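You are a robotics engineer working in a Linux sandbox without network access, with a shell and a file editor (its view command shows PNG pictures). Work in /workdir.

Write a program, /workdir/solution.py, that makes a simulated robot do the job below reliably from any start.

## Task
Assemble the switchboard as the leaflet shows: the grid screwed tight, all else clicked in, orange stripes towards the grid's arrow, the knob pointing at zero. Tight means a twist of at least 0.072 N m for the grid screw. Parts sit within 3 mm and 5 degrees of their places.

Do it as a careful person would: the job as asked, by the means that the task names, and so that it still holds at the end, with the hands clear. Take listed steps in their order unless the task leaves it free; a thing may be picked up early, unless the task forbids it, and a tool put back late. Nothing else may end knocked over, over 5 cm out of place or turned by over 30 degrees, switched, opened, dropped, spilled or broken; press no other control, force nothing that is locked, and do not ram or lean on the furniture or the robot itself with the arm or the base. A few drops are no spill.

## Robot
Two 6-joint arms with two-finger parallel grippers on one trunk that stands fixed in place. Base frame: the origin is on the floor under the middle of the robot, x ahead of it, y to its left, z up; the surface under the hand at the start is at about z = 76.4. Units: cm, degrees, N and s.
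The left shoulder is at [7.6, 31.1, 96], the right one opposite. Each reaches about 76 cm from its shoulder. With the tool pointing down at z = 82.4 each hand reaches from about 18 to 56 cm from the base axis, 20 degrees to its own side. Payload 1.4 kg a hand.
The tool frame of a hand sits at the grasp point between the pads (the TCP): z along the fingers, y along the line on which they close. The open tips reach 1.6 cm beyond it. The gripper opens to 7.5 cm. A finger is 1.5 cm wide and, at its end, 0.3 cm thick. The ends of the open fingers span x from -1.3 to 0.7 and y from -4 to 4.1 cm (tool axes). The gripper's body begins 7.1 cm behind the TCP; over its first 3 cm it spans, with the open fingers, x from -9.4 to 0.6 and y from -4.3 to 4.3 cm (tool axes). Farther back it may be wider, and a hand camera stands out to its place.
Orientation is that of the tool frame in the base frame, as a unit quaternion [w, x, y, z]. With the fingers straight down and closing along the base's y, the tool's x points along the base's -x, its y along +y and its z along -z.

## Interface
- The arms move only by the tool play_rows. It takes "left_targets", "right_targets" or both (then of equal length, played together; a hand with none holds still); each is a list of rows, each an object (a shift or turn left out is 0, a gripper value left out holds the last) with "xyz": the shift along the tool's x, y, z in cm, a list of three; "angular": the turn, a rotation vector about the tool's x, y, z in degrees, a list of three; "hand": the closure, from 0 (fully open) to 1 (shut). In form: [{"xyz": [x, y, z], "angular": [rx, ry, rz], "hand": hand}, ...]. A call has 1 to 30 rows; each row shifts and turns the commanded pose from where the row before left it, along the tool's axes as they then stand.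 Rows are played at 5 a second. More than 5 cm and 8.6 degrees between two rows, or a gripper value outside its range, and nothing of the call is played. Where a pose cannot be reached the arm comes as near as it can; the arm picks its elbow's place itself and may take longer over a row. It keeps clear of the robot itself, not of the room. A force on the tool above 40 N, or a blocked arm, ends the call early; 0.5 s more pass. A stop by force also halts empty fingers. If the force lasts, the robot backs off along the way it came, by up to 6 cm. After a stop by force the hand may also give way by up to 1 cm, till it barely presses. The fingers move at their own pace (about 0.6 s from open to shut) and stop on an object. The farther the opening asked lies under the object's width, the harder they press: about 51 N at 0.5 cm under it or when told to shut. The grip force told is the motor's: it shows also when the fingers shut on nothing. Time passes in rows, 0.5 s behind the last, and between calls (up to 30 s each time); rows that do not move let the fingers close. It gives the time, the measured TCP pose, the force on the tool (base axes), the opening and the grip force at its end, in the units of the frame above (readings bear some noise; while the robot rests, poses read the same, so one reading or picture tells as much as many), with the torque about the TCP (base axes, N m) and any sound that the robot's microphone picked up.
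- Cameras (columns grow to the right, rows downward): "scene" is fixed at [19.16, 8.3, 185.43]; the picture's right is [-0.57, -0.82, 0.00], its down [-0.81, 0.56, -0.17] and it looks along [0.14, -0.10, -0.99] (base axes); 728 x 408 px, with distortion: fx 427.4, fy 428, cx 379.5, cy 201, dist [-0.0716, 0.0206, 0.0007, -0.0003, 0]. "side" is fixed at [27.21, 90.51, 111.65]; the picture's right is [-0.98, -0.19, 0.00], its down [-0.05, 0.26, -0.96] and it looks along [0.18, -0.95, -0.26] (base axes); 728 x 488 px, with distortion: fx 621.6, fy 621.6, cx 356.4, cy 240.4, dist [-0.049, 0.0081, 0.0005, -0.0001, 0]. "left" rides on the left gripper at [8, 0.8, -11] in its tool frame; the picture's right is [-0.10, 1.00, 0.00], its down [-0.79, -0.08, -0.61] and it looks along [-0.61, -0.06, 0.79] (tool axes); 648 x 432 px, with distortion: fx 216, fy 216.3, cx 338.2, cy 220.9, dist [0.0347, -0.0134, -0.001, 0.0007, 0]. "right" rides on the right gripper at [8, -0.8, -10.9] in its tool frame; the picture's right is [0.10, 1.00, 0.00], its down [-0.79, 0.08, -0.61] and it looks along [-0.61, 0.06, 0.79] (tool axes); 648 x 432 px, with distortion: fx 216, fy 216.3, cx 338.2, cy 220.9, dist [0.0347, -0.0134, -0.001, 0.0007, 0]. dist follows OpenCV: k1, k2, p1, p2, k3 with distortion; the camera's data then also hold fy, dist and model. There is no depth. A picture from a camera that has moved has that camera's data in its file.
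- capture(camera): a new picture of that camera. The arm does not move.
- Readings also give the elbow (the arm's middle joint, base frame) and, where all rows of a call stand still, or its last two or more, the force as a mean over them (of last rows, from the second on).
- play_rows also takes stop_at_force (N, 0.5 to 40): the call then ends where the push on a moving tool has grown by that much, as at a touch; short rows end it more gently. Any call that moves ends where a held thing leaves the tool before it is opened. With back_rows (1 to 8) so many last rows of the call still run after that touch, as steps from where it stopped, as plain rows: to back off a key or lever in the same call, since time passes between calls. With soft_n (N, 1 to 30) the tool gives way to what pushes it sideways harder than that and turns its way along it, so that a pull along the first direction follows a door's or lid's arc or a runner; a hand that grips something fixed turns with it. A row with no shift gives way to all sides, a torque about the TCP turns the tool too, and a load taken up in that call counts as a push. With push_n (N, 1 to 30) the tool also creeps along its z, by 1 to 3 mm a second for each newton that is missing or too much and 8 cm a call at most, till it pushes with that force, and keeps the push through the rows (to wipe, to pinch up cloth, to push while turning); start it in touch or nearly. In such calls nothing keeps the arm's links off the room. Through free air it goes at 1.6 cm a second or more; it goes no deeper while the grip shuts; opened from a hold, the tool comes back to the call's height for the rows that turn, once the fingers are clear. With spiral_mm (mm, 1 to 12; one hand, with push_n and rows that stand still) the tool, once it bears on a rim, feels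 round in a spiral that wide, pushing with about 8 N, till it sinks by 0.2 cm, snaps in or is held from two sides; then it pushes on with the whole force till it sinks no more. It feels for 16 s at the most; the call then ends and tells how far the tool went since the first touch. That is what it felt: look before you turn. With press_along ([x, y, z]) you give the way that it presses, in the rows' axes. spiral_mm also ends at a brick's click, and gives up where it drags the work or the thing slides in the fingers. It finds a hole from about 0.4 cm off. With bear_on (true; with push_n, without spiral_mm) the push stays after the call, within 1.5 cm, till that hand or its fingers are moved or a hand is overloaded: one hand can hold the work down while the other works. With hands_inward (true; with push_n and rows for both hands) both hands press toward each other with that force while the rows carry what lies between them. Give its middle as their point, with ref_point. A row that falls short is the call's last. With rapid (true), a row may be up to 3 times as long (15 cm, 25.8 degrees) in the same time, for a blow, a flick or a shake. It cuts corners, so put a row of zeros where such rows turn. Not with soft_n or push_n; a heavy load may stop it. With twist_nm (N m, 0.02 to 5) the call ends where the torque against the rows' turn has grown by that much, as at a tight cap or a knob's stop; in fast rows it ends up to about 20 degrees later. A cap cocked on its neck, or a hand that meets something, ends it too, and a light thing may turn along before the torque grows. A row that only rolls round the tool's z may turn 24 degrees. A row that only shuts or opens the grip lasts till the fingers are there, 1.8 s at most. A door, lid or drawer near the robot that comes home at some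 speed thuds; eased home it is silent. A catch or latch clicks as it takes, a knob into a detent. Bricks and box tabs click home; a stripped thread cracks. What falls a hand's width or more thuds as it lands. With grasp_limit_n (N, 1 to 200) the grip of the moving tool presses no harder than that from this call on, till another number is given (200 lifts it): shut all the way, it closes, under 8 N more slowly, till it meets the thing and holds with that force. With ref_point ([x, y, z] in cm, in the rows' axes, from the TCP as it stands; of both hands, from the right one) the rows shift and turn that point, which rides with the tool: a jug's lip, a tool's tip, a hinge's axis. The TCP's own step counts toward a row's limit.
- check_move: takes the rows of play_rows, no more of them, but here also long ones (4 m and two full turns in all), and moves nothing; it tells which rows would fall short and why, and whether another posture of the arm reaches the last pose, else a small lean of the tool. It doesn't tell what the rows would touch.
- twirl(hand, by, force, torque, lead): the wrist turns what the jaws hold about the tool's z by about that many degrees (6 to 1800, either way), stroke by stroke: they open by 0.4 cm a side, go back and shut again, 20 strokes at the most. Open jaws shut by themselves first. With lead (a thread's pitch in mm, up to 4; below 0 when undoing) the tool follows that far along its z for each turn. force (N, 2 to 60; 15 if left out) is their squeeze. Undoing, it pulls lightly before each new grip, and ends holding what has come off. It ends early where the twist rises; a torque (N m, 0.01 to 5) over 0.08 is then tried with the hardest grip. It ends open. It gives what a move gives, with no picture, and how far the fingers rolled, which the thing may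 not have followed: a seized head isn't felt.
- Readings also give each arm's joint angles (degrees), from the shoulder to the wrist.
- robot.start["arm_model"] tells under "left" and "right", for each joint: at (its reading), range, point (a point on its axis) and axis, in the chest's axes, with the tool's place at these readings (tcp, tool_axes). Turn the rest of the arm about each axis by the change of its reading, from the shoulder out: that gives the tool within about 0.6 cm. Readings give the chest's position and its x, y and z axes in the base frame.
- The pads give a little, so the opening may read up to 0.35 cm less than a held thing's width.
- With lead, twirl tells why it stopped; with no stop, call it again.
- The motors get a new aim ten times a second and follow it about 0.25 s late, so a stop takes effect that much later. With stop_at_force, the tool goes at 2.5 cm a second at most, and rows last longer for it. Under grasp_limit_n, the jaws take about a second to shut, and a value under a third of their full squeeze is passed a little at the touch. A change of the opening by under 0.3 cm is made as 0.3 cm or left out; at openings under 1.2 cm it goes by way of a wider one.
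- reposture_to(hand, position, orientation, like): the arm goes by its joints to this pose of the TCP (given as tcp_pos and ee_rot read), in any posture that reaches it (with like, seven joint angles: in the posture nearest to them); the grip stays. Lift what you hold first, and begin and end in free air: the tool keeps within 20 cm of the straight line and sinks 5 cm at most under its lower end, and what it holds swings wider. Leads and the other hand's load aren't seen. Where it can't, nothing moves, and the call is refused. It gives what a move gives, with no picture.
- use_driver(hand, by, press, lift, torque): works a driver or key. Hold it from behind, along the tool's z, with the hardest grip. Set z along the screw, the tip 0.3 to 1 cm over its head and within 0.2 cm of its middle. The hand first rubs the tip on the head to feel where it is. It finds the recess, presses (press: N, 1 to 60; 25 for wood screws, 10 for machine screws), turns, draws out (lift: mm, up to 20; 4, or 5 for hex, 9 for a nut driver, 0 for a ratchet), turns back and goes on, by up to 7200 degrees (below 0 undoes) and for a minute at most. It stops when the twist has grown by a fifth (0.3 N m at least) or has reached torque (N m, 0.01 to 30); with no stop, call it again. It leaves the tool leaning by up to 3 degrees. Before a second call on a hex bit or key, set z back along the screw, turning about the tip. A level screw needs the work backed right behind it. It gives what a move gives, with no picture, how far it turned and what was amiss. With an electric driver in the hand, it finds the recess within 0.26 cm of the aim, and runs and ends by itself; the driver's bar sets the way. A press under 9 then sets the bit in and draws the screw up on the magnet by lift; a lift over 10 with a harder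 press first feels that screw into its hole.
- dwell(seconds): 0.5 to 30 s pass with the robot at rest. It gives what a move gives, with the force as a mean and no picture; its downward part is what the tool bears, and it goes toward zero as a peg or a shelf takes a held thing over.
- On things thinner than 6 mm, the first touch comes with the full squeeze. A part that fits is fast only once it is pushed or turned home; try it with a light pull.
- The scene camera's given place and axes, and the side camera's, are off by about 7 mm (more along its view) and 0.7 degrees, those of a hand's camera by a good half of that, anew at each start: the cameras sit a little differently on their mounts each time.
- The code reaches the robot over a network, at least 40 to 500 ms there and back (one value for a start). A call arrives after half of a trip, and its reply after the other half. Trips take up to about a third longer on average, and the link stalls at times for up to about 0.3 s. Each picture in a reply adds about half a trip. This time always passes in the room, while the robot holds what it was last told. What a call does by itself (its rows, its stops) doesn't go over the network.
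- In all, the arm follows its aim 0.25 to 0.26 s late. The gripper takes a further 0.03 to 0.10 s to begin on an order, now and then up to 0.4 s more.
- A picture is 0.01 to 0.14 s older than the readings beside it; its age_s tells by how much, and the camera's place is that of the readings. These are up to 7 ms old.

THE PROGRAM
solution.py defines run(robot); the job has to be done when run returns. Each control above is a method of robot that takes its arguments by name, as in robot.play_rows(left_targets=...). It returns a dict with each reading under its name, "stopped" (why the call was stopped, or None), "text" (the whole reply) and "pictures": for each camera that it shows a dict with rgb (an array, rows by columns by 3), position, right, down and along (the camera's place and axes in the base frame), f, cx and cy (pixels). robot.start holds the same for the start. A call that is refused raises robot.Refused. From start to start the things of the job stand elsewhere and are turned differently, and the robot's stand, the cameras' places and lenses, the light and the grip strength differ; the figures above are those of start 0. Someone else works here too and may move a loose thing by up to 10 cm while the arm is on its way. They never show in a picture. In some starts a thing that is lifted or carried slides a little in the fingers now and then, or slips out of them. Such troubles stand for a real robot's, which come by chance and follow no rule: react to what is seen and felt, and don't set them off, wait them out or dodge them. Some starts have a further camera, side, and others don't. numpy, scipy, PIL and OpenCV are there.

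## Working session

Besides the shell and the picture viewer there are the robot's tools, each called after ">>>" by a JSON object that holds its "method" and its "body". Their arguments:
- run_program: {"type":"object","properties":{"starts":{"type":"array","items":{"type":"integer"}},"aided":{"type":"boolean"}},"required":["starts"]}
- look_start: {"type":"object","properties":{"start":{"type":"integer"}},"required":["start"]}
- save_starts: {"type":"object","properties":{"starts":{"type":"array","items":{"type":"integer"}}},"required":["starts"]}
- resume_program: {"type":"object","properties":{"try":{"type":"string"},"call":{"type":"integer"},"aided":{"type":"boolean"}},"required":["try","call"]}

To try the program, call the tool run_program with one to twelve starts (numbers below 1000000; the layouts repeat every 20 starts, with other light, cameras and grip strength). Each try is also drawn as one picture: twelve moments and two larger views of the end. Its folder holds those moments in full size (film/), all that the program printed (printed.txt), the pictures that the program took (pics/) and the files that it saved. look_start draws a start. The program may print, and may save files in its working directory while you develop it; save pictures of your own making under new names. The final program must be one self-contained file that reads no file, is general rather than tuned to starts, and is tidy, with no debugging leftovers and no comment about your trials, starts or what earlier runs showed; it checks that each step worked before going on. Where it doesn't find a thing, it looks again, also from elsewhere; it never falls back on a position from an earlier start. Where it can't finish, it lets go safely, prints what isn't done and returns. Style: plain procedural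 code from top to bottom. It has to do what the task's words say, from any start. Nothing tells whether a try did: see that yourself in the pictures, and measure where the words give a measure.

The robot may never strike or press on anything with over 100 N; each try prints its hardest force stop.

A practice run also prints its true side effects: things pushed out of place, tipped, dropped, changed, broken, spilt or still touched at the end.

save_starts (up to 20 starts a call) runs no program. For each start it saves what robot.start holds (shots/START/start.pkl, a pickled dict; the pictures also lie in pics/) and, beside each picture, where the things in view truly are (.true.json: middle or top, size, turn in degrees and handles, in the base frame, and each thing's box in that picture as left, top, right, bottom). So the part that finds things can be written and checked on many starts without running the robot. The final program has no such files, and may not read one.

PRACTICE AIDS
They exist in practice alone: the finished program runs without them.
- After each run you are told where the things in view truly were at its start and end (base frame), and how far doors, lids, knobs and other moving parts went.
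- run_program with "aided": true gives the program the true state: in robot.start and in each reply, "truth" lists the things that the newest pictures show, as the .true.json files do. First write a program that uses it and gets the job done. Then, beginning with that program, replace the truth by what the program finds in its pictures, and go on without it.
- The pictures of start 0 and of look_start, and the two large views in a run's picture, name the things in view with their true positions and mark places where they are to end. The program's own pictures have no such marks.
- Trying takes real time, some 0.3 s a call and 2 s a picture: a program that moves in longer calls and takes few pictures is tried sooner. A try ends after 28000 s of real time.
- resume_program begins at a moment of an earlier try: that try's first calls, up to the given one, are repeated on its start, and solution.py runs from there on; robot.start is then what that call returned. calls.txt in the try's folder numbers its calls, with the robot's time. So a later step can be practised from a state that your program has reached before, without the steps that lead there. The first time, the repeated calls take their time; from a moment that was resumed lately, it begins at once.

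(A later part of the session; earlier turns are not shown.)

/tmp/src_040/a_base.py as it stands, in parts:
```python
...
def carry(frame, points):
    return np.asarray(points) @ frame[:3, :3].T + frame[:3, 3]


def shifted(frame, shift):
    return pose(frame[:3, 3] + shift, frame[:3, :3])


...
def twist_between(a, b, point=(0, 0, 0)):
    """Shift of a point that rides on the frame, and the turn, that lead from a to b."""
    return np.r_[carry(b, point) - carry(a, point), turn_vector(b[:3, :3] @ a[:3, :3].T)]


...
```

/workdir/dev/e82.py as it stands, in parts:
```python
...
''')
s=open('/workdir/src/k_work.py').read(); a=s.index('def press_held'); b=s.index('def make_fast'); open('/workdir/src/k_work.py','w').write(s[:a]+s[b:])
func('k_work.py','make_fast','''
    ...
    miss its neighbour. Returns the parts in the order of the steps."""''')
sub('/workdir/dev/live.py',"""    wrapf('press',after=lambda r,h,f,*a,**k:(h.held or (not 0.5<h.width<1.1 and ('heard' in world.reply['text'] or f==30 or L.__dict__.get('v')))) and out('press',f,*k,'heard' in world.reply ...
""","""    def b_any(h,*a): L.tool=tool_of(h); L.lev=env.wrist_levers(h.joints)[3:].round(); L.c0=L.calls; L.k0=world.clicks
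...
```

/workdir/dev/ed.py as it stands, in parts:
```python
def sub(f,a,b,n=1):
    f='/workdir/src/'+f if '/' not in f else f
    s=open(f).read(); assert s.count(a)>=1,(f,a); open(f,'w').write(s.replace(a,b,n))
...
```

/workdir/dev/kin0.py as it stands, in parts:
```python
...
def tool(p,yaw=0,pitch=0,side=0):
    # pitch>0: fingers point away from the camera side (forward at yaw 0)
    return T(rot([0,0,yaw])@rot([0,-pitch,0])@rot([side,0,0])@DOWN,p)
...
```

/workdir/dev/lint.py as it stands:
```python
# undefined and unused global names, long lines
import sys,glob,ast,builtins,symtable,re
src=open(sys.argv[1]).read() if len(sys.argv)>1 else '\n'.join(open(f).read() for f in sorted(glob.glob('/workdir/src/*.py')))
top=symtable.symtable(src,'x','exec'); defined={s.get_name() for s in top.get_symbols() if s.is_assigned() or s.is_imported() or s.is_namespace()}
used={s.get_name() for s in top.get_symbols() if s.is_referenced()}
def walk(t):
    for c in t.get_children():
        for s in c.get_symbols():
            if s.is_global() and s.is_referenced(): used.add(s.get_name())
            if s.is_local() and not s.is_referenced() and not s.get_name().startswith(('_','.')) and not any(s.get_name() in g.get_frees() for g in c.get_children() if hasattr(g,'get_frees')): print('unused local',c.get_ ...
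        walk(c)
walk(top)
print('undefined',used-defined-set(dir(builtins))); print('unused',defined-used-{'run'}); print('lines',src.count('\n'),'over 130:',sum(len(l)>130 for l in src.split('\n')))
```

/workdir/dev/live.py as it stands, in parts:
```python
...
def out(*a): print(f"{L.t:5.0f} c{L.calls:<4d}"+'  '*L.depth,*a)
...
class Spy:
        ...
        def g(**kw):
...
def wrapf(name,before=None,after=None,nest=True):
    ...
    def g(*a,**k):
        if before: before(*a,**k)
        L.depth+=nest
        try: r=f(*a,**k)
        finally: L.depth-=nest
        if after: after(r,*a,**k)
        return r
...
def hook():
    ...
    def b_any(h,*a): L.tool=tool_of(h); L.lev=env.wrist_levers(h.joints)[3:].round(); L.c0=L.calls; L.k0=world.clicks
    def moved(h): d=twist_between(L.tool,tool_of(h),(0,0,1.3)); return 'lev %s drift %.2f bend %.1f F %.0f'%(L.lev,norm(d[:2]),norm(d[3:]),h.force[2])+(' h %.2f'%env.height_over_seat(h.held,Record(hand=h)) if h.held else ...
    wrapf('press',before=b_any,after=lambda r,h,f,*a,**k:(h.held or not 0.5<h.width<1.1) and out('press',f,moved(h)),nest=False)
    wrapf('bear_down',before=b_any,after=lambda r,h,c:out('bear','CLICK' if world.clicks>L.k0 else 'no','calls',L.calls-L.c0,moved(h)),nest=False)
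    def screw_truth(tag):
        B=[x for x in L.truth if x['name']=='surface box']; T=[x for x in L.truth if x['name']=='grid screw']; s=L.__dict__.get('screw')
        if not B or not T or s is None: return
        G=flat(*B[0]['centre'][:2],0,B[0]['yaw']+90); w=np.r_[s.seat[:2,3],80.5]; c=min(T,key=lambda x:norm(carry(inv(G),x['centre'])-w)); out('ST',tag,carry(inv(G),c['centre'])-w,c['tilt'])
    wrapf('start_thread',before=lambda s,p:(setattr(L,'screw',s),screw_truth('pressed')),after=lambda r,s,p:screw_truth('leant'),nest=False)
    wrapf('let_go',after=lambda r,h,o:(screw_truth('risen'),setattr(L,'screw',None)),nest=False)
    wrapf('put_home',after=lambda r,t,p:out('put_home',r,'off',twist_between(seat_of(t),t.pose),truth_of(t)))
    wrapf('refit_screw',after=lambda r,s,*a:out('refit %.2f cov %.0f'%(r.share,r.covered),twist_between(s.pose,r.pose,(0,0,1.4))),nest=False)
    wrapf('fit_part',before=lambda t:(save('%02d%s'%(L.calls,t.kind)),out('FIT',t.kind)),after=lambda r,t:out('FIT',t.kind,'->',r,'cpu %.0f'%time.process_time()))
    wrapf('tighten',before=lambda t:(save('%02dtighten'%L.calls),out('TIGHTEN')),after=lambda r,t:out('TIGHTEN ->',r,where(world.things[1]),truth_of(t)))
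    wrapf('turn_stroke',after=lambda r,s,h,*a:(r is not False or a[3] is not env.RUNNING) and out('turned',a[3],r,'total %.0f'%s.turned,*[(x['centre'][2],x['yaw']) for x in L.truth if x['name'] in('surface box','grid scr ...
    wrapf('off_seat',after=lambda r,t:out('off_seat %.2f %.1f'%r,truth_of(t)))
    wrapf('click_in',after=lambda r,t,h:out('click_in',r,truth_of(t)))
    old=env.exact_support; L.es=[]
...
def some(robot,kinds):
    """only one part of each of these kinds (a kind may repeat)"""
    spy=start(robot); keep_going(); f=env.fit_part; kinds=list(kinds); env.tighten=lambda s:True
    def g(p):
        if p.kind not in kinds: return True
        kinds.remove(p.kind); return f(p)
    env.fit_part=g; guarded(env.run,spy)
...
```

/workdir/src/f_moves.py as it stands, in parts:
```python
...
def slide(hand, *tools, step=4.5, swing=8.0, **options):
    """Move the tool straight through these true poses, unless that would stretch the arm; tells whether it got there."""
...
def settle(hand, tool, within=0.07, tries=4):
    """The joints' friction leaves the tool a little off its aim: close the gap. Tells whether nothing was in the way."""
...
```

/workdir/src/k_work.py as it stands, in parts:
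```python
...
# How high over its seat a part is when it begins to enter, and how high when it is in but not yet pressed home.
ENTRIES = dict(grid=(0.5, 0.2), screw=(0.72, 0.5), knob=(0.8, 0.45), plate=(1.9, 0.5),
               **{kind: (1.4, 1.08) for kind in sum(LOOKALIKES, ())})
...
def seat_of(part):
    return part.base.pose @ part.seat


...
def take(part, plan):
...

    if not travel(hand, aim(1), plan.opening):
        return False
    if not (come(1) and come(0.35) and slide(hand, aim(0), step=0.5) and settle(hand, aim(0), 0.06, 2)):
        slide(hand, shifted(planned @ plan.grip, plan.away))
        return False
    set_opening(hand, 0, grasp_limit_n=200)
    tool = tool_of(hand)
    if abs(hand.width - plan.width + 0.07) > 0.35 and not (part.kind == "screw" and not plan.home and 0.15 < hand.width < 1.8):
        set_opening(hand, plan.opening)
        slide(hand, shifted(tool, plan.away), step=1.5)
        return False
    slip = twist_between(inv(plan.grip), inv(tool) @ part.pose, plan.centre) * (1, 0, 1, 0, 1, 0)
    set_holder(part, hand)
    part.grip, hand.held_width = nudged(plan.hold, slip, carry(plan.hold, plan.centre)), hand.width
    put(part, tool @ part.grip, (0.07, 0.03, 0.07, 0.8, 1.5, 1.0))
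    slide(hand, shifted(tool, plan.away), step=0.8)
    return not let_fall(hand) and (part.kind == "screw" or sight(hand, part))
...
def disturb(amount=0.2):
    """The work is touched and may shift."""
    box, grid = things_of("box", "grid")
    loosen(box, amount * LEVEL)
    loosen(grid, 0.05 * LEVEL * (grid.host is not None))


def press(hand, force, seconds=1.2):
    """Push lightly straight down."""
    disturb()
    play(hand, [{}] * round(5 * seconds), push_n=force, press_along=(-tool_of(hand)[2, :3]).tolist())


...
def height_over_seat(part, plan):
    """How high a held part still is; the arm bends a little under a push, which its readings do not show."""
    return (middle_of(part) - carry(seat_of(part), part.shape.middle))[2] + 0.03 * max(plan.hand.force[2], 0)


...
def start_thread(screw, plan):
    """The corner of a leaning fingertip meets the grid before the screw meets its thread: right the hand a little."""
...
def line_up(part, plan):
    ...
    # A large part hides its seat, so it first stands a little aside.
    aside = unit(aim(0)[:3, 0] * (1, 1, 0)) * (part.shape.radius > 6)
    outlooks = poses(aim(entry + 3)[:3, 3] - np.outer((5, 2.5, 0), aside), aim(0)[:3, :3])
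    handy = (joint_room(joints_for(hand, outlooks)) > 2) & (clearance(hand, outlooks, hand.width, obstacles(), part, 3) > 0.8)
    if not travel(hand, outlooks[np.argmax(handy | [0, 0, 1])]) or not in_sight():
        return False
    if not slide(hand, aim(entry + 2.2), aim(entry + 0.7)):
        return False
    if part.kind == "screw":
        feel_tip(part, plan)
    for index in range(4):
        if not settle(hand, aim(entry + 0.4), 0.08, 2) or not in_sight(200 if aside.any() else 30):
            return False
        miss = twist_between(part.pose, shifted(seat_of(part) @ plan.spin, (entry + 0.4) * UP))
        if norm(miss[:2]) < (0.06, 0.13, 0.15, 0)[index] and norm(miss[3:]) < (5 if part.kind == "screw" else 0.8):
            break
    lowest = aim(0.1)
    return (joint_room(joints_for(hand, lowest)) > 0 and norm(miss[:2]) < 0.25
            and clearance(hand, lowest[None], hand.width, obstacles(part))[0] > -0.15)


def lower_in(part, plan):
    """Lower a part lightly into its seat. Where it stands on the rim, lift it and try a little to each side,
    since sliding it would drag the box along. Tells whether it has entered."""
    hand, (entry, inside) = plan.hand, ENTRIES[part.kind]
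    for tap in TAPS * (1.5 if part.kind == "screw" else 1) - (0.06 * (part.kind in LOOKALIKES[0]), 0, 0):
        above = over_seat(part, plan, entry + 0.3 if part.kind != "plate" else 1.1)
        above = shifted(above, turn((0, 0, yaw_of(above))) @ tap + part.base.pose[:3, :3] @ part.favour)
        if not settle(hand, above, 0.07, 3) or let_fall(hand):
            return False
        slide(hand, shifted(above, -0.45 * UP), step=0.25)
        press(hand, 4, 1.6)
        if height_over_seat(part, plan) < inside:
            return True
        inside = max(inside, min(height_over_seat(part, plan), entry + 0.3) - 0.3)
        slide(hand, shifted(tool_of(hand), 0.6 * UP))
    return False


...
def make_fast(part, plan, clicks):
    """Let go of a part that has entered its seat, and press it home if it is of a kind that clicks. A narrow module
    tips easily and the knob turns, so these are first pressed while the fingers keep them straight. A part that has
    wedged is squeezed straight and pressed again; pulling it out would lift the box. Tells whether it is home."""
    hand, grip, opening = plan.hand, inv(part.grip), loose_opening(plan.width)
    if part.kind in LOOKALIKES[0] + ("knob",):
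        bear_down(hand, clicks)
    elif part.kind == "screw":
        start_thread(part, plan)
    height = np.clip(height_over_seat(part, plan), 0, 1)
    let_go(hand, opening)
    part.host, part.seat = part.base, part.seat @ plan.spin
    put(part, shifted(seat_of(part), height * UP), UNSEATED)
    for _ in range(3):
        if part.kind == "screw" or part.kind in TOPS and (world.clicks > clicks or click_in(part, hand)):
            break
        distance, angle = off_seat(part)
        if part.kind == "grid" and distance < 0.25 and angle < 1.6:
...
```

```bash
cd /workdir; cp -r src /tmp/src_044; python3 - <<'E'
import sys,re; sys.path.insert(0,'/workdir/dev')
from ed import *
s=open('src/k_work.py').read()
s=re.sub(r'def start_thread\(.*?\n\n\n','',s,flags=re.S,count=1)
s=s.replace('''    elif part.kind == "screw":
        start_thread(part, plan)
''','')
s=s.replace('''        slide(hand, shifted(above, -0.45 * UP), step=0.25)
        press(hand, 4, 1.6)
        if height_over_seat(part, plan) < inside:
            return True
        inside = max(inside, min(height_over_seat(part, plan), entry + 0.3) - 0.3)
''','''        if part.kind == "screw":
            # Any push would bend the leaning wrist and take the tip off the mouth of the thread.
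            slide(hand, shifted(above, -0.7 * UP), step=0.2)
            if height_over_seat(part, plan) < inside:
                return settle(hand, shifted(above, -0.7 * UP), 0.06, 3)
            disturb()
        else:
            slide(hand, shifted(above, -0.45 * UP), step=0.25)
            press(hand, 4, 1.6)
            if height_over_seat(part, plan) < inside:
                return True
            inside = max(inside, min(height_over_seat(part, plan), entry + 0.3) - 0.3)
''')
s=s.replace('screw=(0.72, 0.5)','screw=(0.72, 0.6)')
s=s.replace('''    if abs(hand.width - plan.width + 0.07) > 0.35 and not (part.kind == "screw" and not plan.home and 0.15 < hand.width < 1.8):
''','''    if not (0.15 < hand.width < 1.8 if part.kind == "screw" and not plan.home else abs(hand.width - plan.width + 0.07) < 0.35):
''')
open('src/k_work.py','w').write(s)
sub('/workdir/dev/live.py','''    wrapf('start_thread',before=lambda s,p:(setattr(L,'screw',s),screw_truth('pressed')),after=lambda r,s,p:screw_truth('leant'),nest=False)
''','''    wrapf('lower_in',after=lambda r,s,p:s.kind=='screw' and (setattr(L,'screw',s),screw_truth('pressed')),nest=False)
    wrapf('height_over_seat',after=lambda r,s,p:s.kind=='screw' and sys._getframe(2).f_code.co_name in('lower_in','make_fast') and out('height h %.2f'%r,'F %.0f'%p.hand.force[2],twist_between(seat_of(s)@p.spin,s.pose)[:3]),nest=False)
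''')
sub('/workdir/dev/live.py',"out('ST',tag,carry(inv(G),c['centre'])-w,c['tilt'])","out('ST',tag,carry(inv(G),c['centre'])-w,c['tilt']); s.bad=c['tilt']>8")
sub('/workdir/dev/live.py',"kinds=list(kinds); env.tighten=lambda s:True\n    def g(p):\n        if p.kind not in kinds: return True","kinds=list(kinds); t=env.tighten; env.tighten=lambda s:not getattr(s,'bad',0) or (kinds.extend(['screw']*2),t(s))\n    def g(p):\n        if p.kind not in kinds: return True")
E
cat scr; cat src/l_run.py; python3 dev/lint.py | head
```

```text
#!/bin/bash
for d in runs/$1_start${2:-*}; do echo "== ${d##*start}: $(sed -n '/FIT screw/,$p' $d/log.txt | sed -E '/FIT (rocker|regul)/q' | grep -E 'press 4|line_up|plan |FIT screw ->|take False|inspect False|seek ->|left the tool| ST (pressed|risen)|TIGHTEN ->' | sed -E 's/^ *[0-9]+ c[0-9]+ +//; s/press 4 .* h /p/; s/line_up (T|F)(rue|alse) off.*/LU\1/; s/plan (l|r)(eft|ight) (H|s)(OME|tage) cost ([0-9.]+) tilt ([0-9]+) hold ([0-9]+).*pad \[([^ ]*) .*/P\3-t\6-h\7-\8/; s/ST (.)[a-z]+ \[ *\S+ +\S+ +(\S+) *\] (.*)/\1:\2,\3/; s/ TRUE.*//; s/FIT screw -> (True|False).*/=>\1 |/; s/ yaw.*//; s/take False.*/takeX/; s/inspect False.*/inspX/; s/seek -> (.).*/seek\1/; s/said.*left the tool.*/DROP/; s/TIGHTEN -> (True|False).*/TI\1/' | tr '\n' ' ' | tr -s ' ' | cut -c1-${W:-520})"; done


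# ---------------------------------------------------------------- the job

def lay_out_seats():
    """Note for each part what it goes into and where, as the leaflet shows, and which side it favours so as to
    miss its neighbour. Returns the parts in the order of the steps."""
    box, grid, plate, knob, regulator = (things_of(kind)[0] for kind in ("box", "grid", "plate", "knob", "regulator"))
    rockers = sorted(things_of("rocker"), key=lambda part: norm(middle_of(part) - middle_of(box)))
    screws = things_of("screw")
    seats = [(grid, box, (0, 0, 3.1)), (screws[0], grid, (0, 7.8, -0.2)), (screws[1], grid, (0, -7.8, -0.2))]
    seats += [(part, grid, (3.9, y, -0.88)) for part, y in zip(rockers, (5.2, 2.6, 0, -2.6))]
    seats += [(things_of(kind)[0], grid, (x, y, -0.88)) for kind, x, y in (
        ("fuse", -3.9, 0), ("indicator", 3.9, -5.2), ("socket", -3.9, 3.9), ("regulator", -3.9, -3.9))]
    seats += [(knob, regulator, (0, 0, 2.8)), (plate, grid, (0, 0, -0.07))]
    for part, base, place in seats:
        part.base, part.seat, part.favour = base, flat(*place), np.array([0.05 * (part is plate), 0, 0])
        if base is grid and place[0] > 0 and part is not rockers[0]:
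            part.favour[1] = -0.05
    return [seat[0] for seat in seats]


def assemble():
    """Does the leaflet's steps in their order. Returns what is left undone, or None."""
    if not get_ready():
        return "anything: the board with the box was not found"
    board, screws = world.things[0], things_of("screw")
    seek([thing for thing in world.things if thing.lost and thing.kind != "screw"])
    seek(screws, carry(board.pose, (15.5, -7, 0)))
    parts = lay_out_seats()
    for part in parts:
        if not fit_part(part):
            return "the %s and all steps after it" % part.kind
        if part is screws[1] and not all(tighten(screw) for screw in screws):
            return "the tightening of the screws and all steps after it"
    plate = parts[-1]
    return None if plate in look_at(middle_of(plate), 24).seen else "the plate does not show in its place"


def run(robot):
    meet_robot(robot)
    undone = assemble()
    for hand in world.hands:
        if not hand.parked:
            park(hand)
    undone = world.undone + [undone] * bool(undone)
    print("Not done: " + "; ".join(undone) if undone else "The switchboard is assembled.")
unused local prism z0
unused local prism z1
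unused local rounded_bar half_y
unused local rounded_bar sign
unused local rounded_bar radius
unused local rounded_bar end
unused local rounded_bar way
unused local make_shapes top
unused local finger_shape side
unused local wrist_levers joints
```

```bash
cd /workdir; cat > scr <<'E'
#!/usr/bin/env python3
import sys,glob,re
for d in sorted(glob.glob(f'/workdir/runs/{sys.argv[1]}_start{sys.argv[2] if len(sys.argv)>2 else "*"}')):
    o=[]; on=False
    for l in open(d+'/log.txt'):
        l=re.sub(r'^ *\d+ c\d+ +','',l.rstrip()); l=re.sub(r'\[ +','[',re.sub(' +',' ',l)).replace(' ]',']')
        if l=='FIT screw': on=True
        if re.match('FIT (rocker|regul)',l): break
        if not on: continue
        for a,b in ((r'press 4 .* h (\S+)',r'p\1'),(r'height h (\S+) F (\S+) .*',r'h\1'),(r'line_up (.).*',r'LU\1'),(r'plan (.)\w+ (.)\w+ cost \S+ tilt (\d+) hold (\d+).*pad \[(\S+) .*',r'P\2-t\3-h\4-\5'),('plan NONE','NONE'),
            (r'ST (p|r)\w+ \[(\S+) (\S+) (\S+)\] (.*)',r'\1:\2,\3,\4/\5'),(r'FIT screw -> (.).*',r'=>\1 |'),('take False.*','takeX'),('inspect False.*','inspX'),(r'seek -> (.).*',r'seek\1'),('said.*left the tool.*','DROP'),(r'TIGHTEN -> (.).*',r'TI\1'),('Traceback.*','CRASH')):
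            if re.match(a,l): o.append(re.sub(a,b,l)); break
    print('==',d.split('start')[-1]+':',' '.join(o)[:700])
E
./scr 044 23; cat > solution.py <<'E'
import sys; sys.path.insert(0,'/workdir/dev')
from live import *
def run(robot): some(robot,['grid','screw','screw'])
E
```

```text
== 23: PH-t24-h24-0.52 p0.80 LUT p0.07 p:0.04,0.,0.5/0 r:0.04,0.,0.5/0 =>T | Ps-t44-h136-0.4 PH-t49-h28-0.4 p0.70 LUT p0.12 p:-0.13,0.3,0.7/2 r:0.8,-0.3,0.7/78 =>T |
```

>>> {"method": "run_program", "body": {"starts": [101,103,105,106,108,109,110,111,112,115,116,119], "aided": true}}

```text
start 101: the program ran to its end; ended at 1239 s after 486 calls; force stops 0; side effects: none; picture: runs/045_start101/film.png
truly, at the start (base frame, cm): surface box middle [39.5, 7.0, 79.1], turned -90.0 degrees; module grid middle [53.0, 31.5, 78.8], turned -90.0 degrees; grid screw middle [63.3, 3.8, 76.7], turned 156.0 degrees; grid screw middle [58.5, -2.2, 78.1], turned -90.0 degrees; rocker switch module middle [38.0, 22.0, 79.0], turned -90.0 degrees; rocker switch module middle [38.0, 27.8, 79.0], turned -90.0 degrees; rocker switch module middle [38.0, 33.6, 79.0], turned -90.0 degrees; rocker switch module middle [38.0, 39.4, 79.0], turned -90.0 degrees; red indicator module middle [39.6, -28.4, 78.5], turned -123.0 degrees; black fuse module middle [26.7, -20.5, 78.2], turned -180.0 degrees; three-pin module middle [24.6, -12.2, 77.8], turned 7.0 degrees; fan regulator module middle [41.2, -22.0, 79.1], turned -90.0 degrees; regulator knob middle [41.0, -10.5, 78.1], turned -90.0 degrees; face plate middle [53.5, -18.5, 78.7], turned -90.0 degrees; switchboard kit board middle [45.0, 7.0, 77.2], turned -90.0 degrees; cross screwdriver middle [52.5, 7.0, 78.8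], turned -90.0 degrees
truly, at the end (base frame, cm): surface box middle [38.8, 4.8, 79.1], turned -93.0 degrees; module grid middle [38.8, 4.8, 81.1], turned -93.0 degrees; grid screw middle [37.2, -1.3, 81.2], turned 10.0 degrees; grid screw middle [39.1, 12.6, 81.0], turned -44.0 degrees; rocker switch module middle [38.0, 22.0, 79.0], turned -90.0 degrees; rocker switch module middle [38.0, 27.8, 79.0], turned -90.0 degrees; rocker switch module middle [38.0, 33.6, 79.0], turned -90.0 degrees; rocker switch module middle [38.0, 39.4, 79.0], turned -90.0 degrees; red indicator module middle [39.6, -28.4, 78.5], turned -123.0 degrees; black fuse module middle [26.6, -20.5, 78.2], turned -180.0 degrees; three-pin module middle [24.6, -12.2, 77.8], turned 7.0 degrees; fan regulator module middle [41.2, -22.0, 79.1], turned -90.0 degrees; regulator knob middle [41.0, -10.5, 78.1], turned -90.0 degrees; face plate middle [53.5, -18.5, 78.7], turned -90.0 degrees; yellow t-shirt middle [32.7, -57.7, 77.5], its own corners (two of the hem, then the upper outer ends) [[43.6, -55.0, 77.7], [43.5, -62.5, 77.2], [35.6, -64.4, 77.3], [35.6, -51.4, 77.5]], the middle of its top edge [43.8, -57.3, 77.3], 29% lying open; right tool box catch middle [58.8, -57.7, 89.6], turned to 0.0 degrees (shut 0.0, open 100.0)
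truly, parts that move: right tool box catch turns from 0 (shut) to 100 (open) degrees: 0 at the start, 0 to 0 on the way, 0 at the end

start 103: the program ran to its end; ended at 1266 s after 619 calls; force stops 0; side effects: none; picture: runs/045_start103/film.png
truly, at the start (base frame, cm): surface box middle [39.5, 2.0, 79.1], turned -90.0 degrees; module grid middle [53.0, 26.5, 78.8], turned -90.0 degrees; grid screw middle [58.5, -2.8, 78.1], turned -90.0 degrees; grid screw middle [62.7, -11.0, 77.2], turned -62.0 degrees; rocker switch module middle [38.0, 17.0, 79.0], turned -90.0 degrees; rocker switch module middle [38.0, 22.8, 79.0], turned -90.0 degrees; rocker switch module middle [38.0, 28.6, 79.0], turned -90.0 degrees; rocker switch module middle [38.0, 34.4, 79.0], turned -90.0 degrees; red indicator module middle [26.5, -14.4, 78.2], turned 180.0 degrees; black fuse module middle [31.3, -21.6, 78.5], turned 144.0 degrees; three-pin module middle [32.6, -29.6, 78.7], turned -84.0 degrees; fan regulator module middle [39.5, -25.4, 79.1], turned -95.0 degrees; regulator knob middle [39.8, -18.9, 78.1], turned -14.0 degrees; face plate middle [53.5, -23.5, 78.7], turned -90.0 degrees; switchboard kit board middle [45.0, 2.0, 77.2], turned -90.0 degrees; cross screwdriver middle [52.5, 1.9, 78.8], turned -90.0 degrees
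truly, at the end (base frame, cm): surface box middle [35.2, 2.8, 79.1], turned -86.0 degrees; module grid middle [35.3, 2.8, 81.1], turned -86.0 degrees; grid screw middle [35.8, -5.0, 81.0], turned -103.0 degrees; grid screw middle [34.6, 10.1, 81.1], turned 5.0 degrees; rocker switch module middle [33.4, 17.5, 79.0], turned -88.0 degrees; rocker switch module middle [33.2, 23.3, 79.0], turned -88.0 degrees; rocker switch module middle [33.0, 29.0, 79.0], turned -88.0 degrees; rocker switch module middle [32.8, 34.9, 79.0], turned -88.0 degrees; red indicator module middle [23.1, -14.4, 78.2], turned -178.0 degrees; black fuse module middle [28.1, -21.4, 78.5], turned 146.0 degrees; three-pin module middle [29.7, -29.3, 78.7], turned -82.0 degrees; fan regulator module middle [36.5, -24.9, 79.1], turned -93.0 degrees; regulator knob middle [36.5, -18.4, 78.1], turned -12.0 degrees; face plate middle [50.4, -22.5, 78.7], turned -88.0 degrees; yellow t-shirt middle [32.6, -62.8, 77.5], its own corners (two of the hem, then the upper outer ends) [[43.6, -60.0, 77.7], [43.5, -67.5, 77.2], [35.6, -69.4, 77.3], [35.6, -56.4, 77.5]], the middle of its top edge [43.8, -62.3, 77.3], 29% lying open; right tool box catch middle [58.8, -62.7, 89.6], turned to 0.0 degrees (shut 0.0, open 100.0)
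truly, parts that move: right tool box catch turns from 0 (shut) to 100 (open) degrees: 0 at the start, 0 to 0 on the way, 0 at the end

start 105: the program ran to its end; ended at 295 s after 147 calls; force stops 0; side effects: none; picture: runs/045_start105/film.png
truly, at the start (base frame, cm): surface box middle [39.5, -13.0, 79.1], turned -90.0 degrees; module grid middle [53.0, 11.5, 78.8], turned -90.0 degrees; grid screw middle [58.7, -14.8, 77.6], turned -9.0 degrees; grid screw middle [58.5, -22.2, 78.1], turned -90.0 degrees; rocker switch module middle [38.0, 2.0, 79.0], turned -90.0 degrees; rocker switch module middle [38.0, 7.8, 79.0], turned -90.0 degrees; rocker switch module middle [38.0, 13.6, 79.0], turned -90.0 degrees; rocker switch module middle [38.0, 19.4, 79.0], turned -90.0 degrees; red indicator module middle [25.9, -28.2, 78.0], turned 166.0 degrees; black fuse module middle [26.1, -43.2, 77.6], turned 167.0 degrees; three-pin module middle [33.5, -42.0, 78.7], turned -90.0 degrees; fan regulator module middle [41.2, -42.0, 79.1], turned -90.0 degrees; regulator knob middle [41.8, -27.3, 78.1], turned 20.0 degrees; face plate middle [53.5, -38.5, 78.7], turned -90.0 degrees; switchboard kit board middle [45.0, -13.0, 77.2], turned -90.0 degrees; cross screwdriver middle [52.5, -13.0, 78.8], turned -90.0 degrees
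truly, at the end (base frame, cm): surface box middle [39.5, -13.0, 79.1], turned -90.0 degrees; module grid middle [39.6, -12.9, 81.1], turned -90.0 degrees; grid screw middle [39.5, -20.8, 81.0], turned -56.0 degrees; grid screw middle [39.5, -5.2, 81.0], turned -96.0 degrees; rocker switch module middle [38.0, 2.0, 79.0], turned -90.0 degrees; rocker switch module middle [38.0, 7.8, 79.0], turned -90.0 degrees; rocker switch module middle [38.0, 13.6, 79.0], turned -90.0 degrees; rocker switch module middle [38.0, 19.4, 79.0], turned -90.0 degrees; red indicator module middle [26.2, -28.5, 77.6], turned 169.0 degrees; black fuse module middle [26.1, -43.2, 77.6], turned 167.0 degrees; three-pin module middle [33.5, -42.0, 78.7], turned -90.0 degrees; fan regulator module middle [41.2, -42.0, 79.1], turned -90.0 degrees; regulator knob middle [41.8, -27.3, 78.1], turned 19.0 degrees; face plate middle [53.5, -38.5, 78.7], turned -90.0 degrees; switchboard kit board middle [45.0, -13.0, 77.2], turned -90.0 degrees; cross screwdriver middle [52.5, -13.0, 78.8], turned -89.0 degrees

start 106: the program ran to its end; ended at 2045 s after 944 calls; force stops 0; side effects: none; picture: runs/045_start106/film.png
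truly, at the start (base frame, cm): surface box middle [39.5, 2.0, 79.1], turned -90.0 degrees; module grid middle [53.0, 26.5, 78.8], turned -90.0 degrees; grid screw middle [62.8, -2.3, 76.7], turned -117.0 degrees; grid screw middle [63.1, -5.7, 77.2], turned -33.0 degrees; rocker switch module middle [38.0, 17.0, 79.0], turned -90.0 degrees; rocker switch module middle [38.0, 22.8, 79.0], turned -90.0 degrees; rocker switch module middle [38.0, 28.6, 79.0], turned -90.0 degrees; rocker switch module middle [38.0, 34.4, 79.0], turned -90.0 degrees; red indicator module middle [26.0, -27.2, 78.1], turned 170.0 degrees; black fuse module middle [24.0, -14.4, 77.6], turned -113.0 degrees; three-pin module middle [33.5, -27.0, 78.7], turned -90.0 degrees; fan regulator module middle [40.3, -29.1, 79.1], turned 69.0 degrees; regulator knob middle [36.6, -12.5, 78.1], turned 26.0 degrees; face plate middle [53.5, -23.5, 78.7], turned -90.0 degrees; switchboard kit board middle [45.0, 2.0, 77.2], turned -90.0 degrees; cross screwdriver middle [52.5, 1.9, 78.8], turned -90.0 degrees
truly, at the end (base frame, cm): surface box middle [40.5, 1.6, 79.1], turned -86.0 degrees; module grid middle [40.5, 1.5, 81.1], turned -87.0 degrees; grid screw middle [40.0, 9.4, 81.0], turned 86.0 degrees; grid screw middle [41.0, -6.4, 80.9], turned -118.0 degrees; rocker switch module middle [38.0, 17.0, 79.0], turned -90.0 degrees; rocker switch module middle [38.0, 22.8, 79.0], turned -90.0 degrees; rocker switch module middle [38.0, 28.6, 79.0], turned -90.0 degrees; rocker switch module middle [38.0, 34.4, 79.0], turned -90.0 degrees; red indicator module middle [25.8, -27.2, 78.1], turned 172.0 degrees; black fuse module middle [24.0, -14.4, 77.6], turned -113.0 degrees; three-pin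 module middle [33.5, -27.0, 78.7], turned -90.0 degrees; fan regulator module middle [40.3, -29.1, 79.1], turned 69.0 degrees; regulator knob middle [36.6, -12.5, 78.1], turned 26.0 degrees; face plate middle [53.5, -23.5, 78.7], turned -90.0 degrees; yellow t-shirt middle [32.6, -62.8, 77.5], its own corners (two of the hem, then the upper outer ends) [[43.6, -60.0, 77.7], [43.5, -67.5, 77.2], [35.6, -69.4, 77.3], [35.6, -56.4, 77.5]], the middle of its top edge [43.8, -62.3, 77.3], 29% lying open; switchboard kit board middle [45.0, 2.0, 77.2], turned -90.0 degrees
truly, parts that move: right tool box catch turns from 0 (shut) to 100 (open) degrees: 0 at the start, 0 to 0 on the way, 0 at the end

start 108: the program ran to its end; ended at 381 s after 243 calls; force stops 1, the hardest at 43 N; side effects: none; picture: runs/045_start108/film.png
truly, at the start (base frame, cm): surface box middle [39.5, -13.0, 79.1], turned -90.0 degrees; module grid middle [53.0, 11.5, 78.8], turned -90.0 degrees; grid screw middle [63.0, -14.7, 77.2], turned -21.0 degrees; grid screw middle [63.8, -21.9, 77.1], turned 79.0 degrees; rocker switch module middle [38.0, 2.0, 79.0], turned -90.0 degrees; rocker switch module middle [38.0, 7.8, 79.0], turned -90.0 degrees; rocker switch module middle [38.0, 13.6, 79.0], turned -90.0 degrees; rocker switch module middle [38.0, 19.4, 79.0], turned -90.0 degrees; red indicator module middle [34.1, -33.6, 78.5], turned 139.0 degrees; black fuse module middle [34.1, -43.8, 78.5], turned -16.0 degrees; three-pin module middle [25.7, -40.1, 78.3], turned -59.0 degrees; fan regulator module middle [41.2, -42.0, 79.1], turned -90.0 degrees; regulator knob middle [40.1, -32.8, 78.1], turned 34.0 degrees; face plate middle [53.5,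 -38.5, 78.7], turned -90.0 degrees; switchboard kit board middle [45.0, -13.0, 77.2], turned -90.0 degrees; cross screwdriver middle [52.5, -13.0, 78.8], turned -90.0 degrees
truly, at the end (base frame, cm): surface box middle [39.7, -12.8, 79.1], turned -91.0 degrees; module grid middle [39.8, -12.7, 81.1], turned -91.0 degrees; grid screw middle [39.6, -20.6, 81.0], turned 150.0 degrees; grid screw middle [39.8, -5.0, 81.0], turned 26.0 degrees; rocker switch module middle [38.0, 2.0, 79.0], turned -90.0 degrees; rocker switch module middle [31.4, 11.0, 79.0], turned -93.0 degrees; rocker switch module middle [38.0, 13.6, 79.0], turned -90.0 degrees; rocker switch module middle [38.0, 19.4, 79.0], turned -90.0 degrees; red indicator module middle [34.5, -33.8, 78.5], turned 150.0 degrees; black fuse module middle [34.1, -43.8, 78.5], turned -16.0 degrees; three-pin module middle [25.7, -40.1, 78.3], turned -59.0 degrees; fan regulator module middle [41.2, -42.0, 79.1], turned -90.0 degrees; regulator knob middle [40.1, -32.8, 78.1], turned 34.0 degrees; face plate middle [53.5, -38.5, 78.7], turned -90.0 degrees; switchboard kit board middle [45.0, -13.0, 77.2], turned -90.0 degrees; cross screwdriver middle [52.5, -13.0, 78.8], turned -89.0 degrees

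start 109: the program ran to its end; ended at 315 s after 178 calls; force stops 0; side effects: none; picture: runs/045_start109/film.png
truly, at the start (base frame, cm): surface box middle [44.5, 2.0, 79.1], turned -90.0 degrees; module grid middle [58.0, 26.5, 78.8], turned -90.0 degrees; grid screw middle [67.3, -4.6, 77.2], turned -45.0 degrees; grid screw middle [63.5, -7.2, 78.1], turned -90.0 degrees; rocker switch module middle [43.0, 17.0, 79.0], turned -90.0 degrees; rocker switch module middle [43.0, 22.8, 79.0], turned -90.0 degrees; rocker switch module middle [43.0, 28.6, 79.0], turned -90.0 degrees; rocker switch module middle [43.0, 34.4, 79.0], turned -90.0 degrees; red indicator module middle [37.1, -23.6, 78.5], turned 84.0 degrees; black fuse module middle [31.2, -29.7, 78.2], turned -180.0 degrees; three-pin module middle [30.0, -20.2, 77.8], turned -80.0 degrees; fan regulator module middle [45.6, -24.6, 79.1], turned 81.0 degrees; regulator knob middle [39.8, -13.9, 78.1], turned -154.0 degrees; face plate middle [58.5, -23.5, 78.7], turned -90.0 degrees; switchboard kit board middle [50.0, 2.0, 77.2], turned -90.0 degrees; cross screwdriver middle [57.5, 1.9, 78.8], turned -90.0 degrees
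truly, at the end (base frame, cm): surface box middle [44.7, 2.1, 79.1], turned -90.0 degrees; module grid middle [44.8, 2.0, 81.1], turned -90.0 degrees; grid screw middle [44.6, 9.9, 81.0], turned 146.0 degrees; grid screw middle [44.7, -5.7, 81.0], turned -70.0 degrees; rocker switch module middle [43.0, 17.0, 79.0], turned -90.0 degrees; rocker switch module middle [43.0, 22.8, 79.0], turned -90.0 degrees; rocker switch module middle [43.0, 28.6, 79.0], turned -90.0 degrees; rocker switch module middle [43.0, 34.4, 79.0], turned -90.0 degrees; red indicator module middle [37.1, -23.6, 78.5], turned 84.0 degrees; black fuse module middle [31.2, -29.7, 78.2], turned -180.0 degrees; three-pin module middle [30.0, -20.2, 77.8], turned -80.0 degrees; fan regulator module middle [45.6, -24.6, 79.1], turned 81.0 degrees; regulator knob middle [39.8, -13.9, 78.1], turned -154.0 degrees; face plate middle [58.5, -23.5, 78.7], turned -90.0 degrees; yellow t-shirt middle [37.6, -62.8, 77.5], its own corners (two of the hem, then the upper outer ends) [[48.6, -60.0, 77.7], [48.5, -67.5, 77.2], [40.6, -69.4, 77.3], [40.6, -56.4, 77.5]], the middle of its top edge [48.8, -62.3, 77.3], 29% lying open

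start 110: the program ran to its end; ended at 597 s after 299 calls; force stops 0; side effects: none; picture: runs/045_start110/film.png
truly, at the start (base frame, cm): surface box middle [39.5, -13.0, 79.1], turned -90.0 degrees; module grid middle [53.0, 11.5, 78.8], turned -90.0 degrees; grid screw middle [63.7, -19.5, 77.1], turned -1.0 degrees; grid screw middle [61.7, -26.9, 77.6], turned 37.0 degrees; rocker switch module middle [38.0, 2.0, 79.0], turned -90.0 degrees; rocker switch module middle [38.0, 7.8, 79.0], turned -90.0 degrees; rocker switch module middle [38.0, 13.6, 79.0], turned -90.0 degrees; rocker switch module middle [38.0, 19.4, 79.0], turned -90.0 degrees; red indicator module middle [29.8, -26.9, 78.5], turned 171.0 degrees; black fuse module middle [29.5, -35.1, 78.5], turned -56.0 degrees; three-pin module middle [32.6, -43.9, 78.7], turned -104.0 degrees; fan regulator module middle [41.2, -45.8, 79.1], turned -74.0 degrees; regulator knob middle [41.0, -30.5, 78.1], turned -90.0 degrees; face plate middle [53.5, -38.5, 78.7], turned -90.0 degrees; switchboard kit board middle [45.0, -13.0, 77.2], turned -90.0 degrees; cross screwdriver middle [52.5, -13.0, 78.8], turned -90.0 degrees
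truly, at the end (base frame, cm): surface box middle [39.6, -12.7, 79.1], turned -88.0 degrees; module grid middle [39.7, -12.6, 81.1], turned -88.0 degrees; grid screw middle [39.4, -4.9, 81.0], turned 42.0 degrees; grid screw middle [39.9, -20.5, 80.5], turned 89.0 degrees; rocker switch module middle [38.0, 2.0, 79.0], turned -90.0 degrees; rocker switch module middle [38.0, 7.8, 79.0], turned -90.0 degrees; rocker switch module middle [38.0, 13.6, 79.0], turned -90.0 degrees; rocker switch module middle [38.0, 19.4, 79.0], turned -90.0 degrees; red indicator module middle [29.8, -26.9, 78.5], turned 171.0 degrees; black fuse module middle [29.5, -35.1, 78.5], turned -56.0 degrees; three-pin module middle [32.6, -43.9, 78.7], turned -104.0 degrees; fan regulator module middle [41.2, -45.8, 79.1], turned -74.0 degrees; regulator knob middle [41.0, -30.5, 78.1], turned -90.0 degrees; face plate middle [53.5, -38.5, 78.7], turned -90.0 degrees; switchboard kit board middle [45.0, -13.0, 77.2], turned -90.0 degrees; cross screwdriver middle [52.5, -13.0, 78.8], turned -89.0 degrees

start 111: the program ran to its end; ended at 436 s after 226 calls; force stops 0; side effects: none; picture: runs/045_start111/film.png
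truly, at the start (base frame, cm): surface box middle [34.5, 7.0, 79.1], turned -90.0 degrees; module grid middle [48.0, 31.5, 78.8], turned -90.0 degrees; grid screw middle [53.5, 2.2, 78.1], turned -90.0 degrees; grid screw middle [55.9, 0.8, 77.6], turned 121.0 degrees; rocker switch module middle [33.0, 22.0, 79.0], turned -90.0 degrees; rocker switch module middle [33.0, 27.8, 79.0], turned -90.0 degrees; rocker switch module middle [33.0, 33.6, 79.0], turned -90.0 degrees; rocker switch module middle [33.0, 39.4, 79.0], turned -90.0 degrees; red indicator module middle [21.7, -27.6, 78.2], turned 180.0 degrees; black fuse module middle [32.7, -28.8, 78.5], turned 108.0 degrees; three-pin module middle [23.9, -14.6, 78.7], turned -9.0 degrees; fan regulator module middle [36.2, -22.0, 79.1], turned -90.0 degrees; regulator knob middle [33.2, -12.3, 78.1], turned -70.0 degrees; face plate middle [48.5, -18.5, 78.7], turned -90.0 degrees; switchboard kit board middle [40.0, 7.0, 77.2], turned -90.0 degrees; cross screwdriver middle [47.5, 7.0, 78.8], turned -90.0 degrees
truly, at the end (base frame, cm): surface box middle [34.5, 7.0, 79.1], turned -90.0 degrees; module grid middle [34.6, 7.0, 81.1], turned -90.0 degrees; grid screw middle [34.5, -0.8, 81.0], turned -90.0 degrees; grid screw middle [34.5, 14.8, 81.0], turned -12.0 degrees; rocker switch module middle [33.0, 22.0, 79.0], turned -90.0 degrees; rocker switch module middle [33.0, 27.8, 79.0], turned -90.0 degrees; rocker switch module middle [33.0, 33.6, 79.0], turned -90.0 degrees; rocker switch module middle [33.0, 39.4, 79.0], turned -90.0 degrees; red indicator module middle [21.7, -27.6, 78.2], turned 180.0 degrees; black fuse module middle [32.7, -28.8, 78.5], turned 108.0 degrees; three-pin module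 middle [23.9, -14.6, 78.7], turned -9.0 degrees; fan regulator module middle [36.2, -22.0, 79.1], turned -90.0 degrees; regulator knob middle [33.2, -12.3, 78.1], turned -70.0 degrees; face plate middle [48.5, -18.5, 78.7], turned -90.0 degrees; yellow t-shirt middle [27.7, -57.7, 77.5], its own corners (two of the hem, then the upper outer ends) [[38.6, -55.0, 77.7], [38.5, -62.5, 77.2], [30.6, -64.4, 77.3], [30.6, -51.4, 77.5]], the middle of its top edge [38.8, -57.3, 77.3], 29% lying open; right tool box catch middle [53.8, -57.7, 89.6], turned to 0.0 degrees (shut 0.0, open 100.0)
truly, parts that move: right tool box catch turns from 0 (shut) to 100 (open) degrees: 0 at the start, 0 to 0 on the way, 0 at the end

start 112: the program ran to its end; ended at 1184 s after 647 calls; force stops 0; side effects: none; picture: runs/045_start112/film.png
truly, at the start (base frame, cm): surface box middle [39.8, -4.6, 79.1], turned -90.0 degrees; module grid middle [53.3, 19.9, 78.8], turned -90.0 degrees; grid screw middle [61.5, -6.1, 77.7], turned 161.0 degrees; grid screw middle [58.8, -13.8, 78.1], turned -90.0 degrees; rocker switch module middle [38.3, 10.4, 79.0], turned -90.0 degrees; rocker switch module middle [38.3, 16.2, 79.0], turned -90.0 degrees; rocker switch module middle [38.3, 22.0, 79.0], turned -90.0 degrees; rocker switch module middle [38.4, 27.8, 79.0], turned -90.0 degrees; red indicator module middle [24.8, -25.5, 77.6], turned 77.0 degrees; black fuse module middle [24.3, -38.8, 77.6], turned -152.0 degrees; three-pin module middle [33.6, -35.7, 78.7], turned 40.0 degrees; fan regulator module middle [36.0, -25.7, 79.1], turned 134.0 degrees; regulator knob middle [42.5, -24.7, 78.1], turned 25.0 degrees; face plate middle [53.7, -30.1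, 78.7], turned -90.0 degrees; switchboard kit board middle [45.3, -4.6, 77.2], turned -90.0 degrees; cross screwdriver middle [52.8, -4.7, 78.8], turned -90.0 degrees
truly, at the end (base frame, cm): surface box middle [39.6, -4.3, 79.1], turned -87.0 degrees; module grid middle [39.7, -4.3, 81.1], turned -86.0 degrees; grid screw middle [39.0, 1.9, 81.2], turned -21.0 degrees; grid screw middle [40.1, -12.1, 80.5], turned -158.0 degrees; rocker switch module middle [38.3, 10.4, 79.0], turned -90.0 degrees; rocker switch module middle [38.3, 16.2, 79.0], turned -90.0 degrees; rocker switch module middle [38.4, 22.0, 79.0], turned -90.0 degrees; rocker switch module middle [38.4, 27.8, 79.0], turned -90.0 degrees; red indicator module middle [24.8, -25.5, 77.6], turned 77.0 degrees; black fuse module middle [24.3, -38.8, 77.6], turned -152.0 degrees; three-pin module middle [33.7, -35.7, 78.7], turned 40.0 degrees; fan regulator module middle [36.0, -25.7, 79.1], turned 134.0 degrees; regulator knob middle [42.5, -24.7, 78.1], turned 25.0 degrees; face plate middle [53.8, -30.1, 78.7], turned -90.0 degrees; yellow t-shirt middle [32.6, -72.8, 77.5], its own corners (two of the hem, then the upper outer ends) [[43.6, -70.0, 77.7], [43.5, -77.5, 77.2], [35.6, -79.4, 77.3], [35.5, -66.4, 77.5]], the middle of its top edge [43.8, -72.3, 77.3], 29% lying open; switchboard kit board middle [45.3, -4.6, 77.2], turned -90.0 degrees

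start 115: the program ran to its end; ended at 1622 s after 790 calls; force stops 0; side effects: none; picture: runs/045_start115/film.png
truly, at the start (base frame, cm): surface box middle [49.5, -13.0, 79.1], turned -90.0 degrees; module grid middle [63.0, 11.5, 78.8], turned -90.0 degrees; grid screw middle [71.7, -17.4, 77.6], turned 55.0 degrees; grid screw middle [67.9, -26.5, 77.6], turned -89.0 degrees; rocker switch module middle [48.0, 2.0, 79.0], turned -90.0 degrees; rocker switch module middle [48.0, 7.8, 79.0], turned -90.0 degrees; rocker switch module middle [48.0, 13.6, 79.0], turned -90.0 degrees; rocker switch module middle [48.0, 19.4, 79.0], turned -90.0 degrees; red indicator module middle [38.7, -43.7, 78.5], turned 179.0 degrees; black fuse module middle [49.9, -37.2, 78.5], turned 76.0 degrees; three-pin module middle [34.8, -33.0, 77.8], turned 2.0 degrees; fan regulator module middle [50.6, -45.1, 79.1], turned 78.0 degrees; regulator knob middle [51.2, -28.4, 78.1], turned -115.0 degrees; face plate middle [63.5, -38.5, 78.7], turned -90.0 degrees; yellow t-shirt middle [42.6, -77.8, 77.5], its own corners (two of the hem, then the upper outer ends) [[53.6, -75.0, 77.7], [53.5, -82.5, 77.2], [45.6, -84.4, 77.3], [45.5, -71.4, 77.5]], the middle of its top edge [53.8, -77.3, 77.3], 29% lying open
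truly, at the end (base frame, cm): surface box middle [50.2, -13.2, 79.1], turned -85.0 degrees; module grid middle [50.2, -13.1, 81.1], turned -85.0 degrees; grid screw middle [50.9, -20.9, 80.5], turned -133.0 degrees; grid screw middle [49.6, -5.4, 81.0], turned 102.0 degrees; rocker switch module middle [48.0, 2.0, 79.0], turned -90.0 degrees; rocker switch module middle [48.0, 7.8, 79.0], turned -90.0 degrees; rocker switch module middle [48.0, 13.6, 79.0], turned -90.0 degrees; rocker switch module middle [48.0, 19.4, 79.0], turned -90.0 degrees; red indicator module middle [38.7, -43.7, 78.5], turned 179.0 degrees; black fuse module middle [50.0, -37.2, 78.5], turned 76.0 degrees; three-pin module middle [34.8, -33.0, 77.8], turned 2.0 degrees; fan regulator module middle [50.6, -45.1, 79.1], turned 78.0 degrees; regulator knob middle [51.2, -28.4, 78.1], turned -115.0 degrees; face plate middle [64.3, -41.5, 78.7], turned -90.0 degrees; switchboard kit board middle [55.0, -13.0, 77.2], turned -90.0 degrees

start 116: the program ran to its end; ended at 1243 s after 582 calls; force stops 0; side effects: none; picture: runs/045_start116/film.png
truly, at the start (base frame, cm): surface box middle [33.0, -11.7, 79.1], turned -87.0 degrees; module grid middle [45.1, 13.5, 78.8], turned -87.0 degrees; grid screw middle [55.8, -21.6, 77.6], turned 64.0 degrees; grid screw middle [52.2, -24.1, 77.6], turned -132.0 degrees; rocker switch module middle [30.6, 3.1, 79.0], turned -87.0 degrees; rocker switch module middle [30.3, 8.9, 79.0], turned -87.0 degrees; rocker switch module middle [30.0, 14.7, 79.0], turned -87.0 degrees; rocker switch module middle [29.7, 20.5, 79.0], turned -87.0 degrees; red indicator module middle [20.7, -32.5, 78.1], turned -158.0 degrees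; black fuse module middle [31.1, -28.0, 78.5], turned -1.0 degrees; three-pin module middle [24.1, -42.8, 78.7], turned 54.0 degrees; fan regulator module middle [36.3, -40.6, 79.1], turned -87.0 degrees; regulator knob middle [35.0, -33.8, 78.1], turned 3.0 degrees; face plate middle [48.4, -36.4, 78.7], turned -87.0 degrees; switchboard kit board middle [38.5, -11.4, 77.2], turned -87.0 degrees; cross screwdriver middle [46.0, -11.1, 78.8], turned -86.0 degrees
truly, at the end (base frame, cm): surface box middle [33.3, -13.1, 79.1], turned -86.0 degrees; module grid middle [33.4, -13.2, 81.1], turned -86.0 degrees; grid screw middle [32.8, -5.3, 81.0], turned 108.0 degrees; grid screw middle [33.8, -20.9, 80.5], turned -82.0 degrees; rocker switch module middle [30.6, 3.1, 79.0], turned -87.0 degrees; rocker switch module middle [30.3, 8.9, 79.0], turned -87.0 degrees; rocker switch module middle [30.0, 14.7, 79.0], turned -87.0 degrees; rocker switch module middle [29.7, 20.5, 79.0], turned -87.0 degrees; red indicator module middle [20.6, -32.5, 78.1], turned -157.0 degrees; black fuse module middle [30.3, -36.8, 78.5], turned -6.0 degrees; three-pin module middle [24.1, -42.8, 78.7], turned 54.0 degrees; fan regulator module middle [36.3, -40.6, 79.1], turned -87.0 degrees; regulator knob middle [35.0, -33.8, 78.1], turned 3.0 degrees; face plate middle [48.4, -36.5, 78.7], turned -87.0 degrees; switchboard kit board middle [38.5, -11.4, 77.2], turned -87.0 degrees; cross screwdriver middle [46.0, -11.1, 78.8], turned -86.0 degrees

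start 119: the program ran to its end; ended at 328 s after 173 calls; force stops 0; side effects: none; picture: runs/045_start119/film.png
truly, at the start (base frame, cm): surface box middle [33.2, 7.7, 79.1], turned -88.0 degrees; module grid middle [46.0, 32.6, 78.8], turned -88.0 degrees; grid screw middle [56.4, 3.6, 77.2], turned 74.0 degrees; grid screw middle [57.7, -1.9, 76.7], turned -49.0 degrees; rocker switch module middle [31.3, 22.7, 79.0], turned -88.0 degrees; rocker switch module middle [31.1, 28.5, 79.0], turned -88.0 degrees; rocker switch module middle [31.0, 34.3, 79.0], turned -88.0 degrees; rocker switch module middle [30.8, 40.1, 79.0], turned -88.0 degrees; red indicator module middle [19.1, -22.4, 77.9], turned 172.0 degrees; black fuse module middle [34.8, -18.4, 78.5], turned 40.0 degrees; three-pin module middle [30.8, -28.3, 78.7], turned -16.0 degrees; fan regulator module middle [34.6, -10.4, 79.1], turned 24.0 degrees; regulator knob middle [26.5, -6.5, 78.1], turned 44.0 degrees; face plate middle [47.9, -17.4, 78.7], turned -88.0 degrees; switchboard kit board middle [38.7, 7.9, 77.2], turned -88.0 degrees; cross screwdriver middle [46.2, 8.0, 78.8], turned -88.0 degrees
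truly, at the end (base frame, cm): surface box middle [33.3, 7.6, 79.1], turned -88.0 degrees; module grid middle [33.4, 7.5, 81.1], turned -88.0 degrees; grid screw middle [33.5, -0.2, 81.0], turned -76.0 degrees; grid screw middle [33.0, 15.4, 81.0], turned 15.0 degrees; rocker switch module middle [31.3, 22.7, 79.0], turned -88.0 degrees; rocker switch module middle [31.1, 28.5, 79.0], turned -88.0 degrees; rocker switch module middle [31.0, 34.3, 79.0], turned -88.0 degrees; rocker switch module middle [30.8, 40.1, 79.0], turned -88.0 degrees; red indicator module middle [19.1, -22.4, 77.9], turned 172.0 degrees; black fuse module middle [34.8, -18.4, 78.5], turned 40.0 degrees; three-pin module middle [30.8, -28.3, 78.7], turned -16.0 degrees; fan regulator module middle [34.6, -10.4, 79.1], turned 24.0 degrees; regulator knob middle [26.5, -6.5, 78.1], turned 44.0 degrees; face plate middle [47.9, -17.4, 78.7], turned -88.0 degrees; yellow t-shirt middle [27.6, -57.8, 77.5], its own corners (two of the hem, then the upper outer ends) [[38.6, -55.0, 77.7], [38.5, -62.5, 77.2], [30.6, -64.4, 77.3], [30.6, -51.4, 77.5]], the middle of its top edge [38.8, -57.3, 77.3], 29% lying open; right tool box catch middle [53.8, -57.7, 89.6], turned to 0.0 degrees (shut 0.0, open 100.0)
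truly, parts that move: right tool box catch turns from 0 (shut) to 100 (open) degrees: 0 at the start, 0 to 0 on the way, 0 at the end
```

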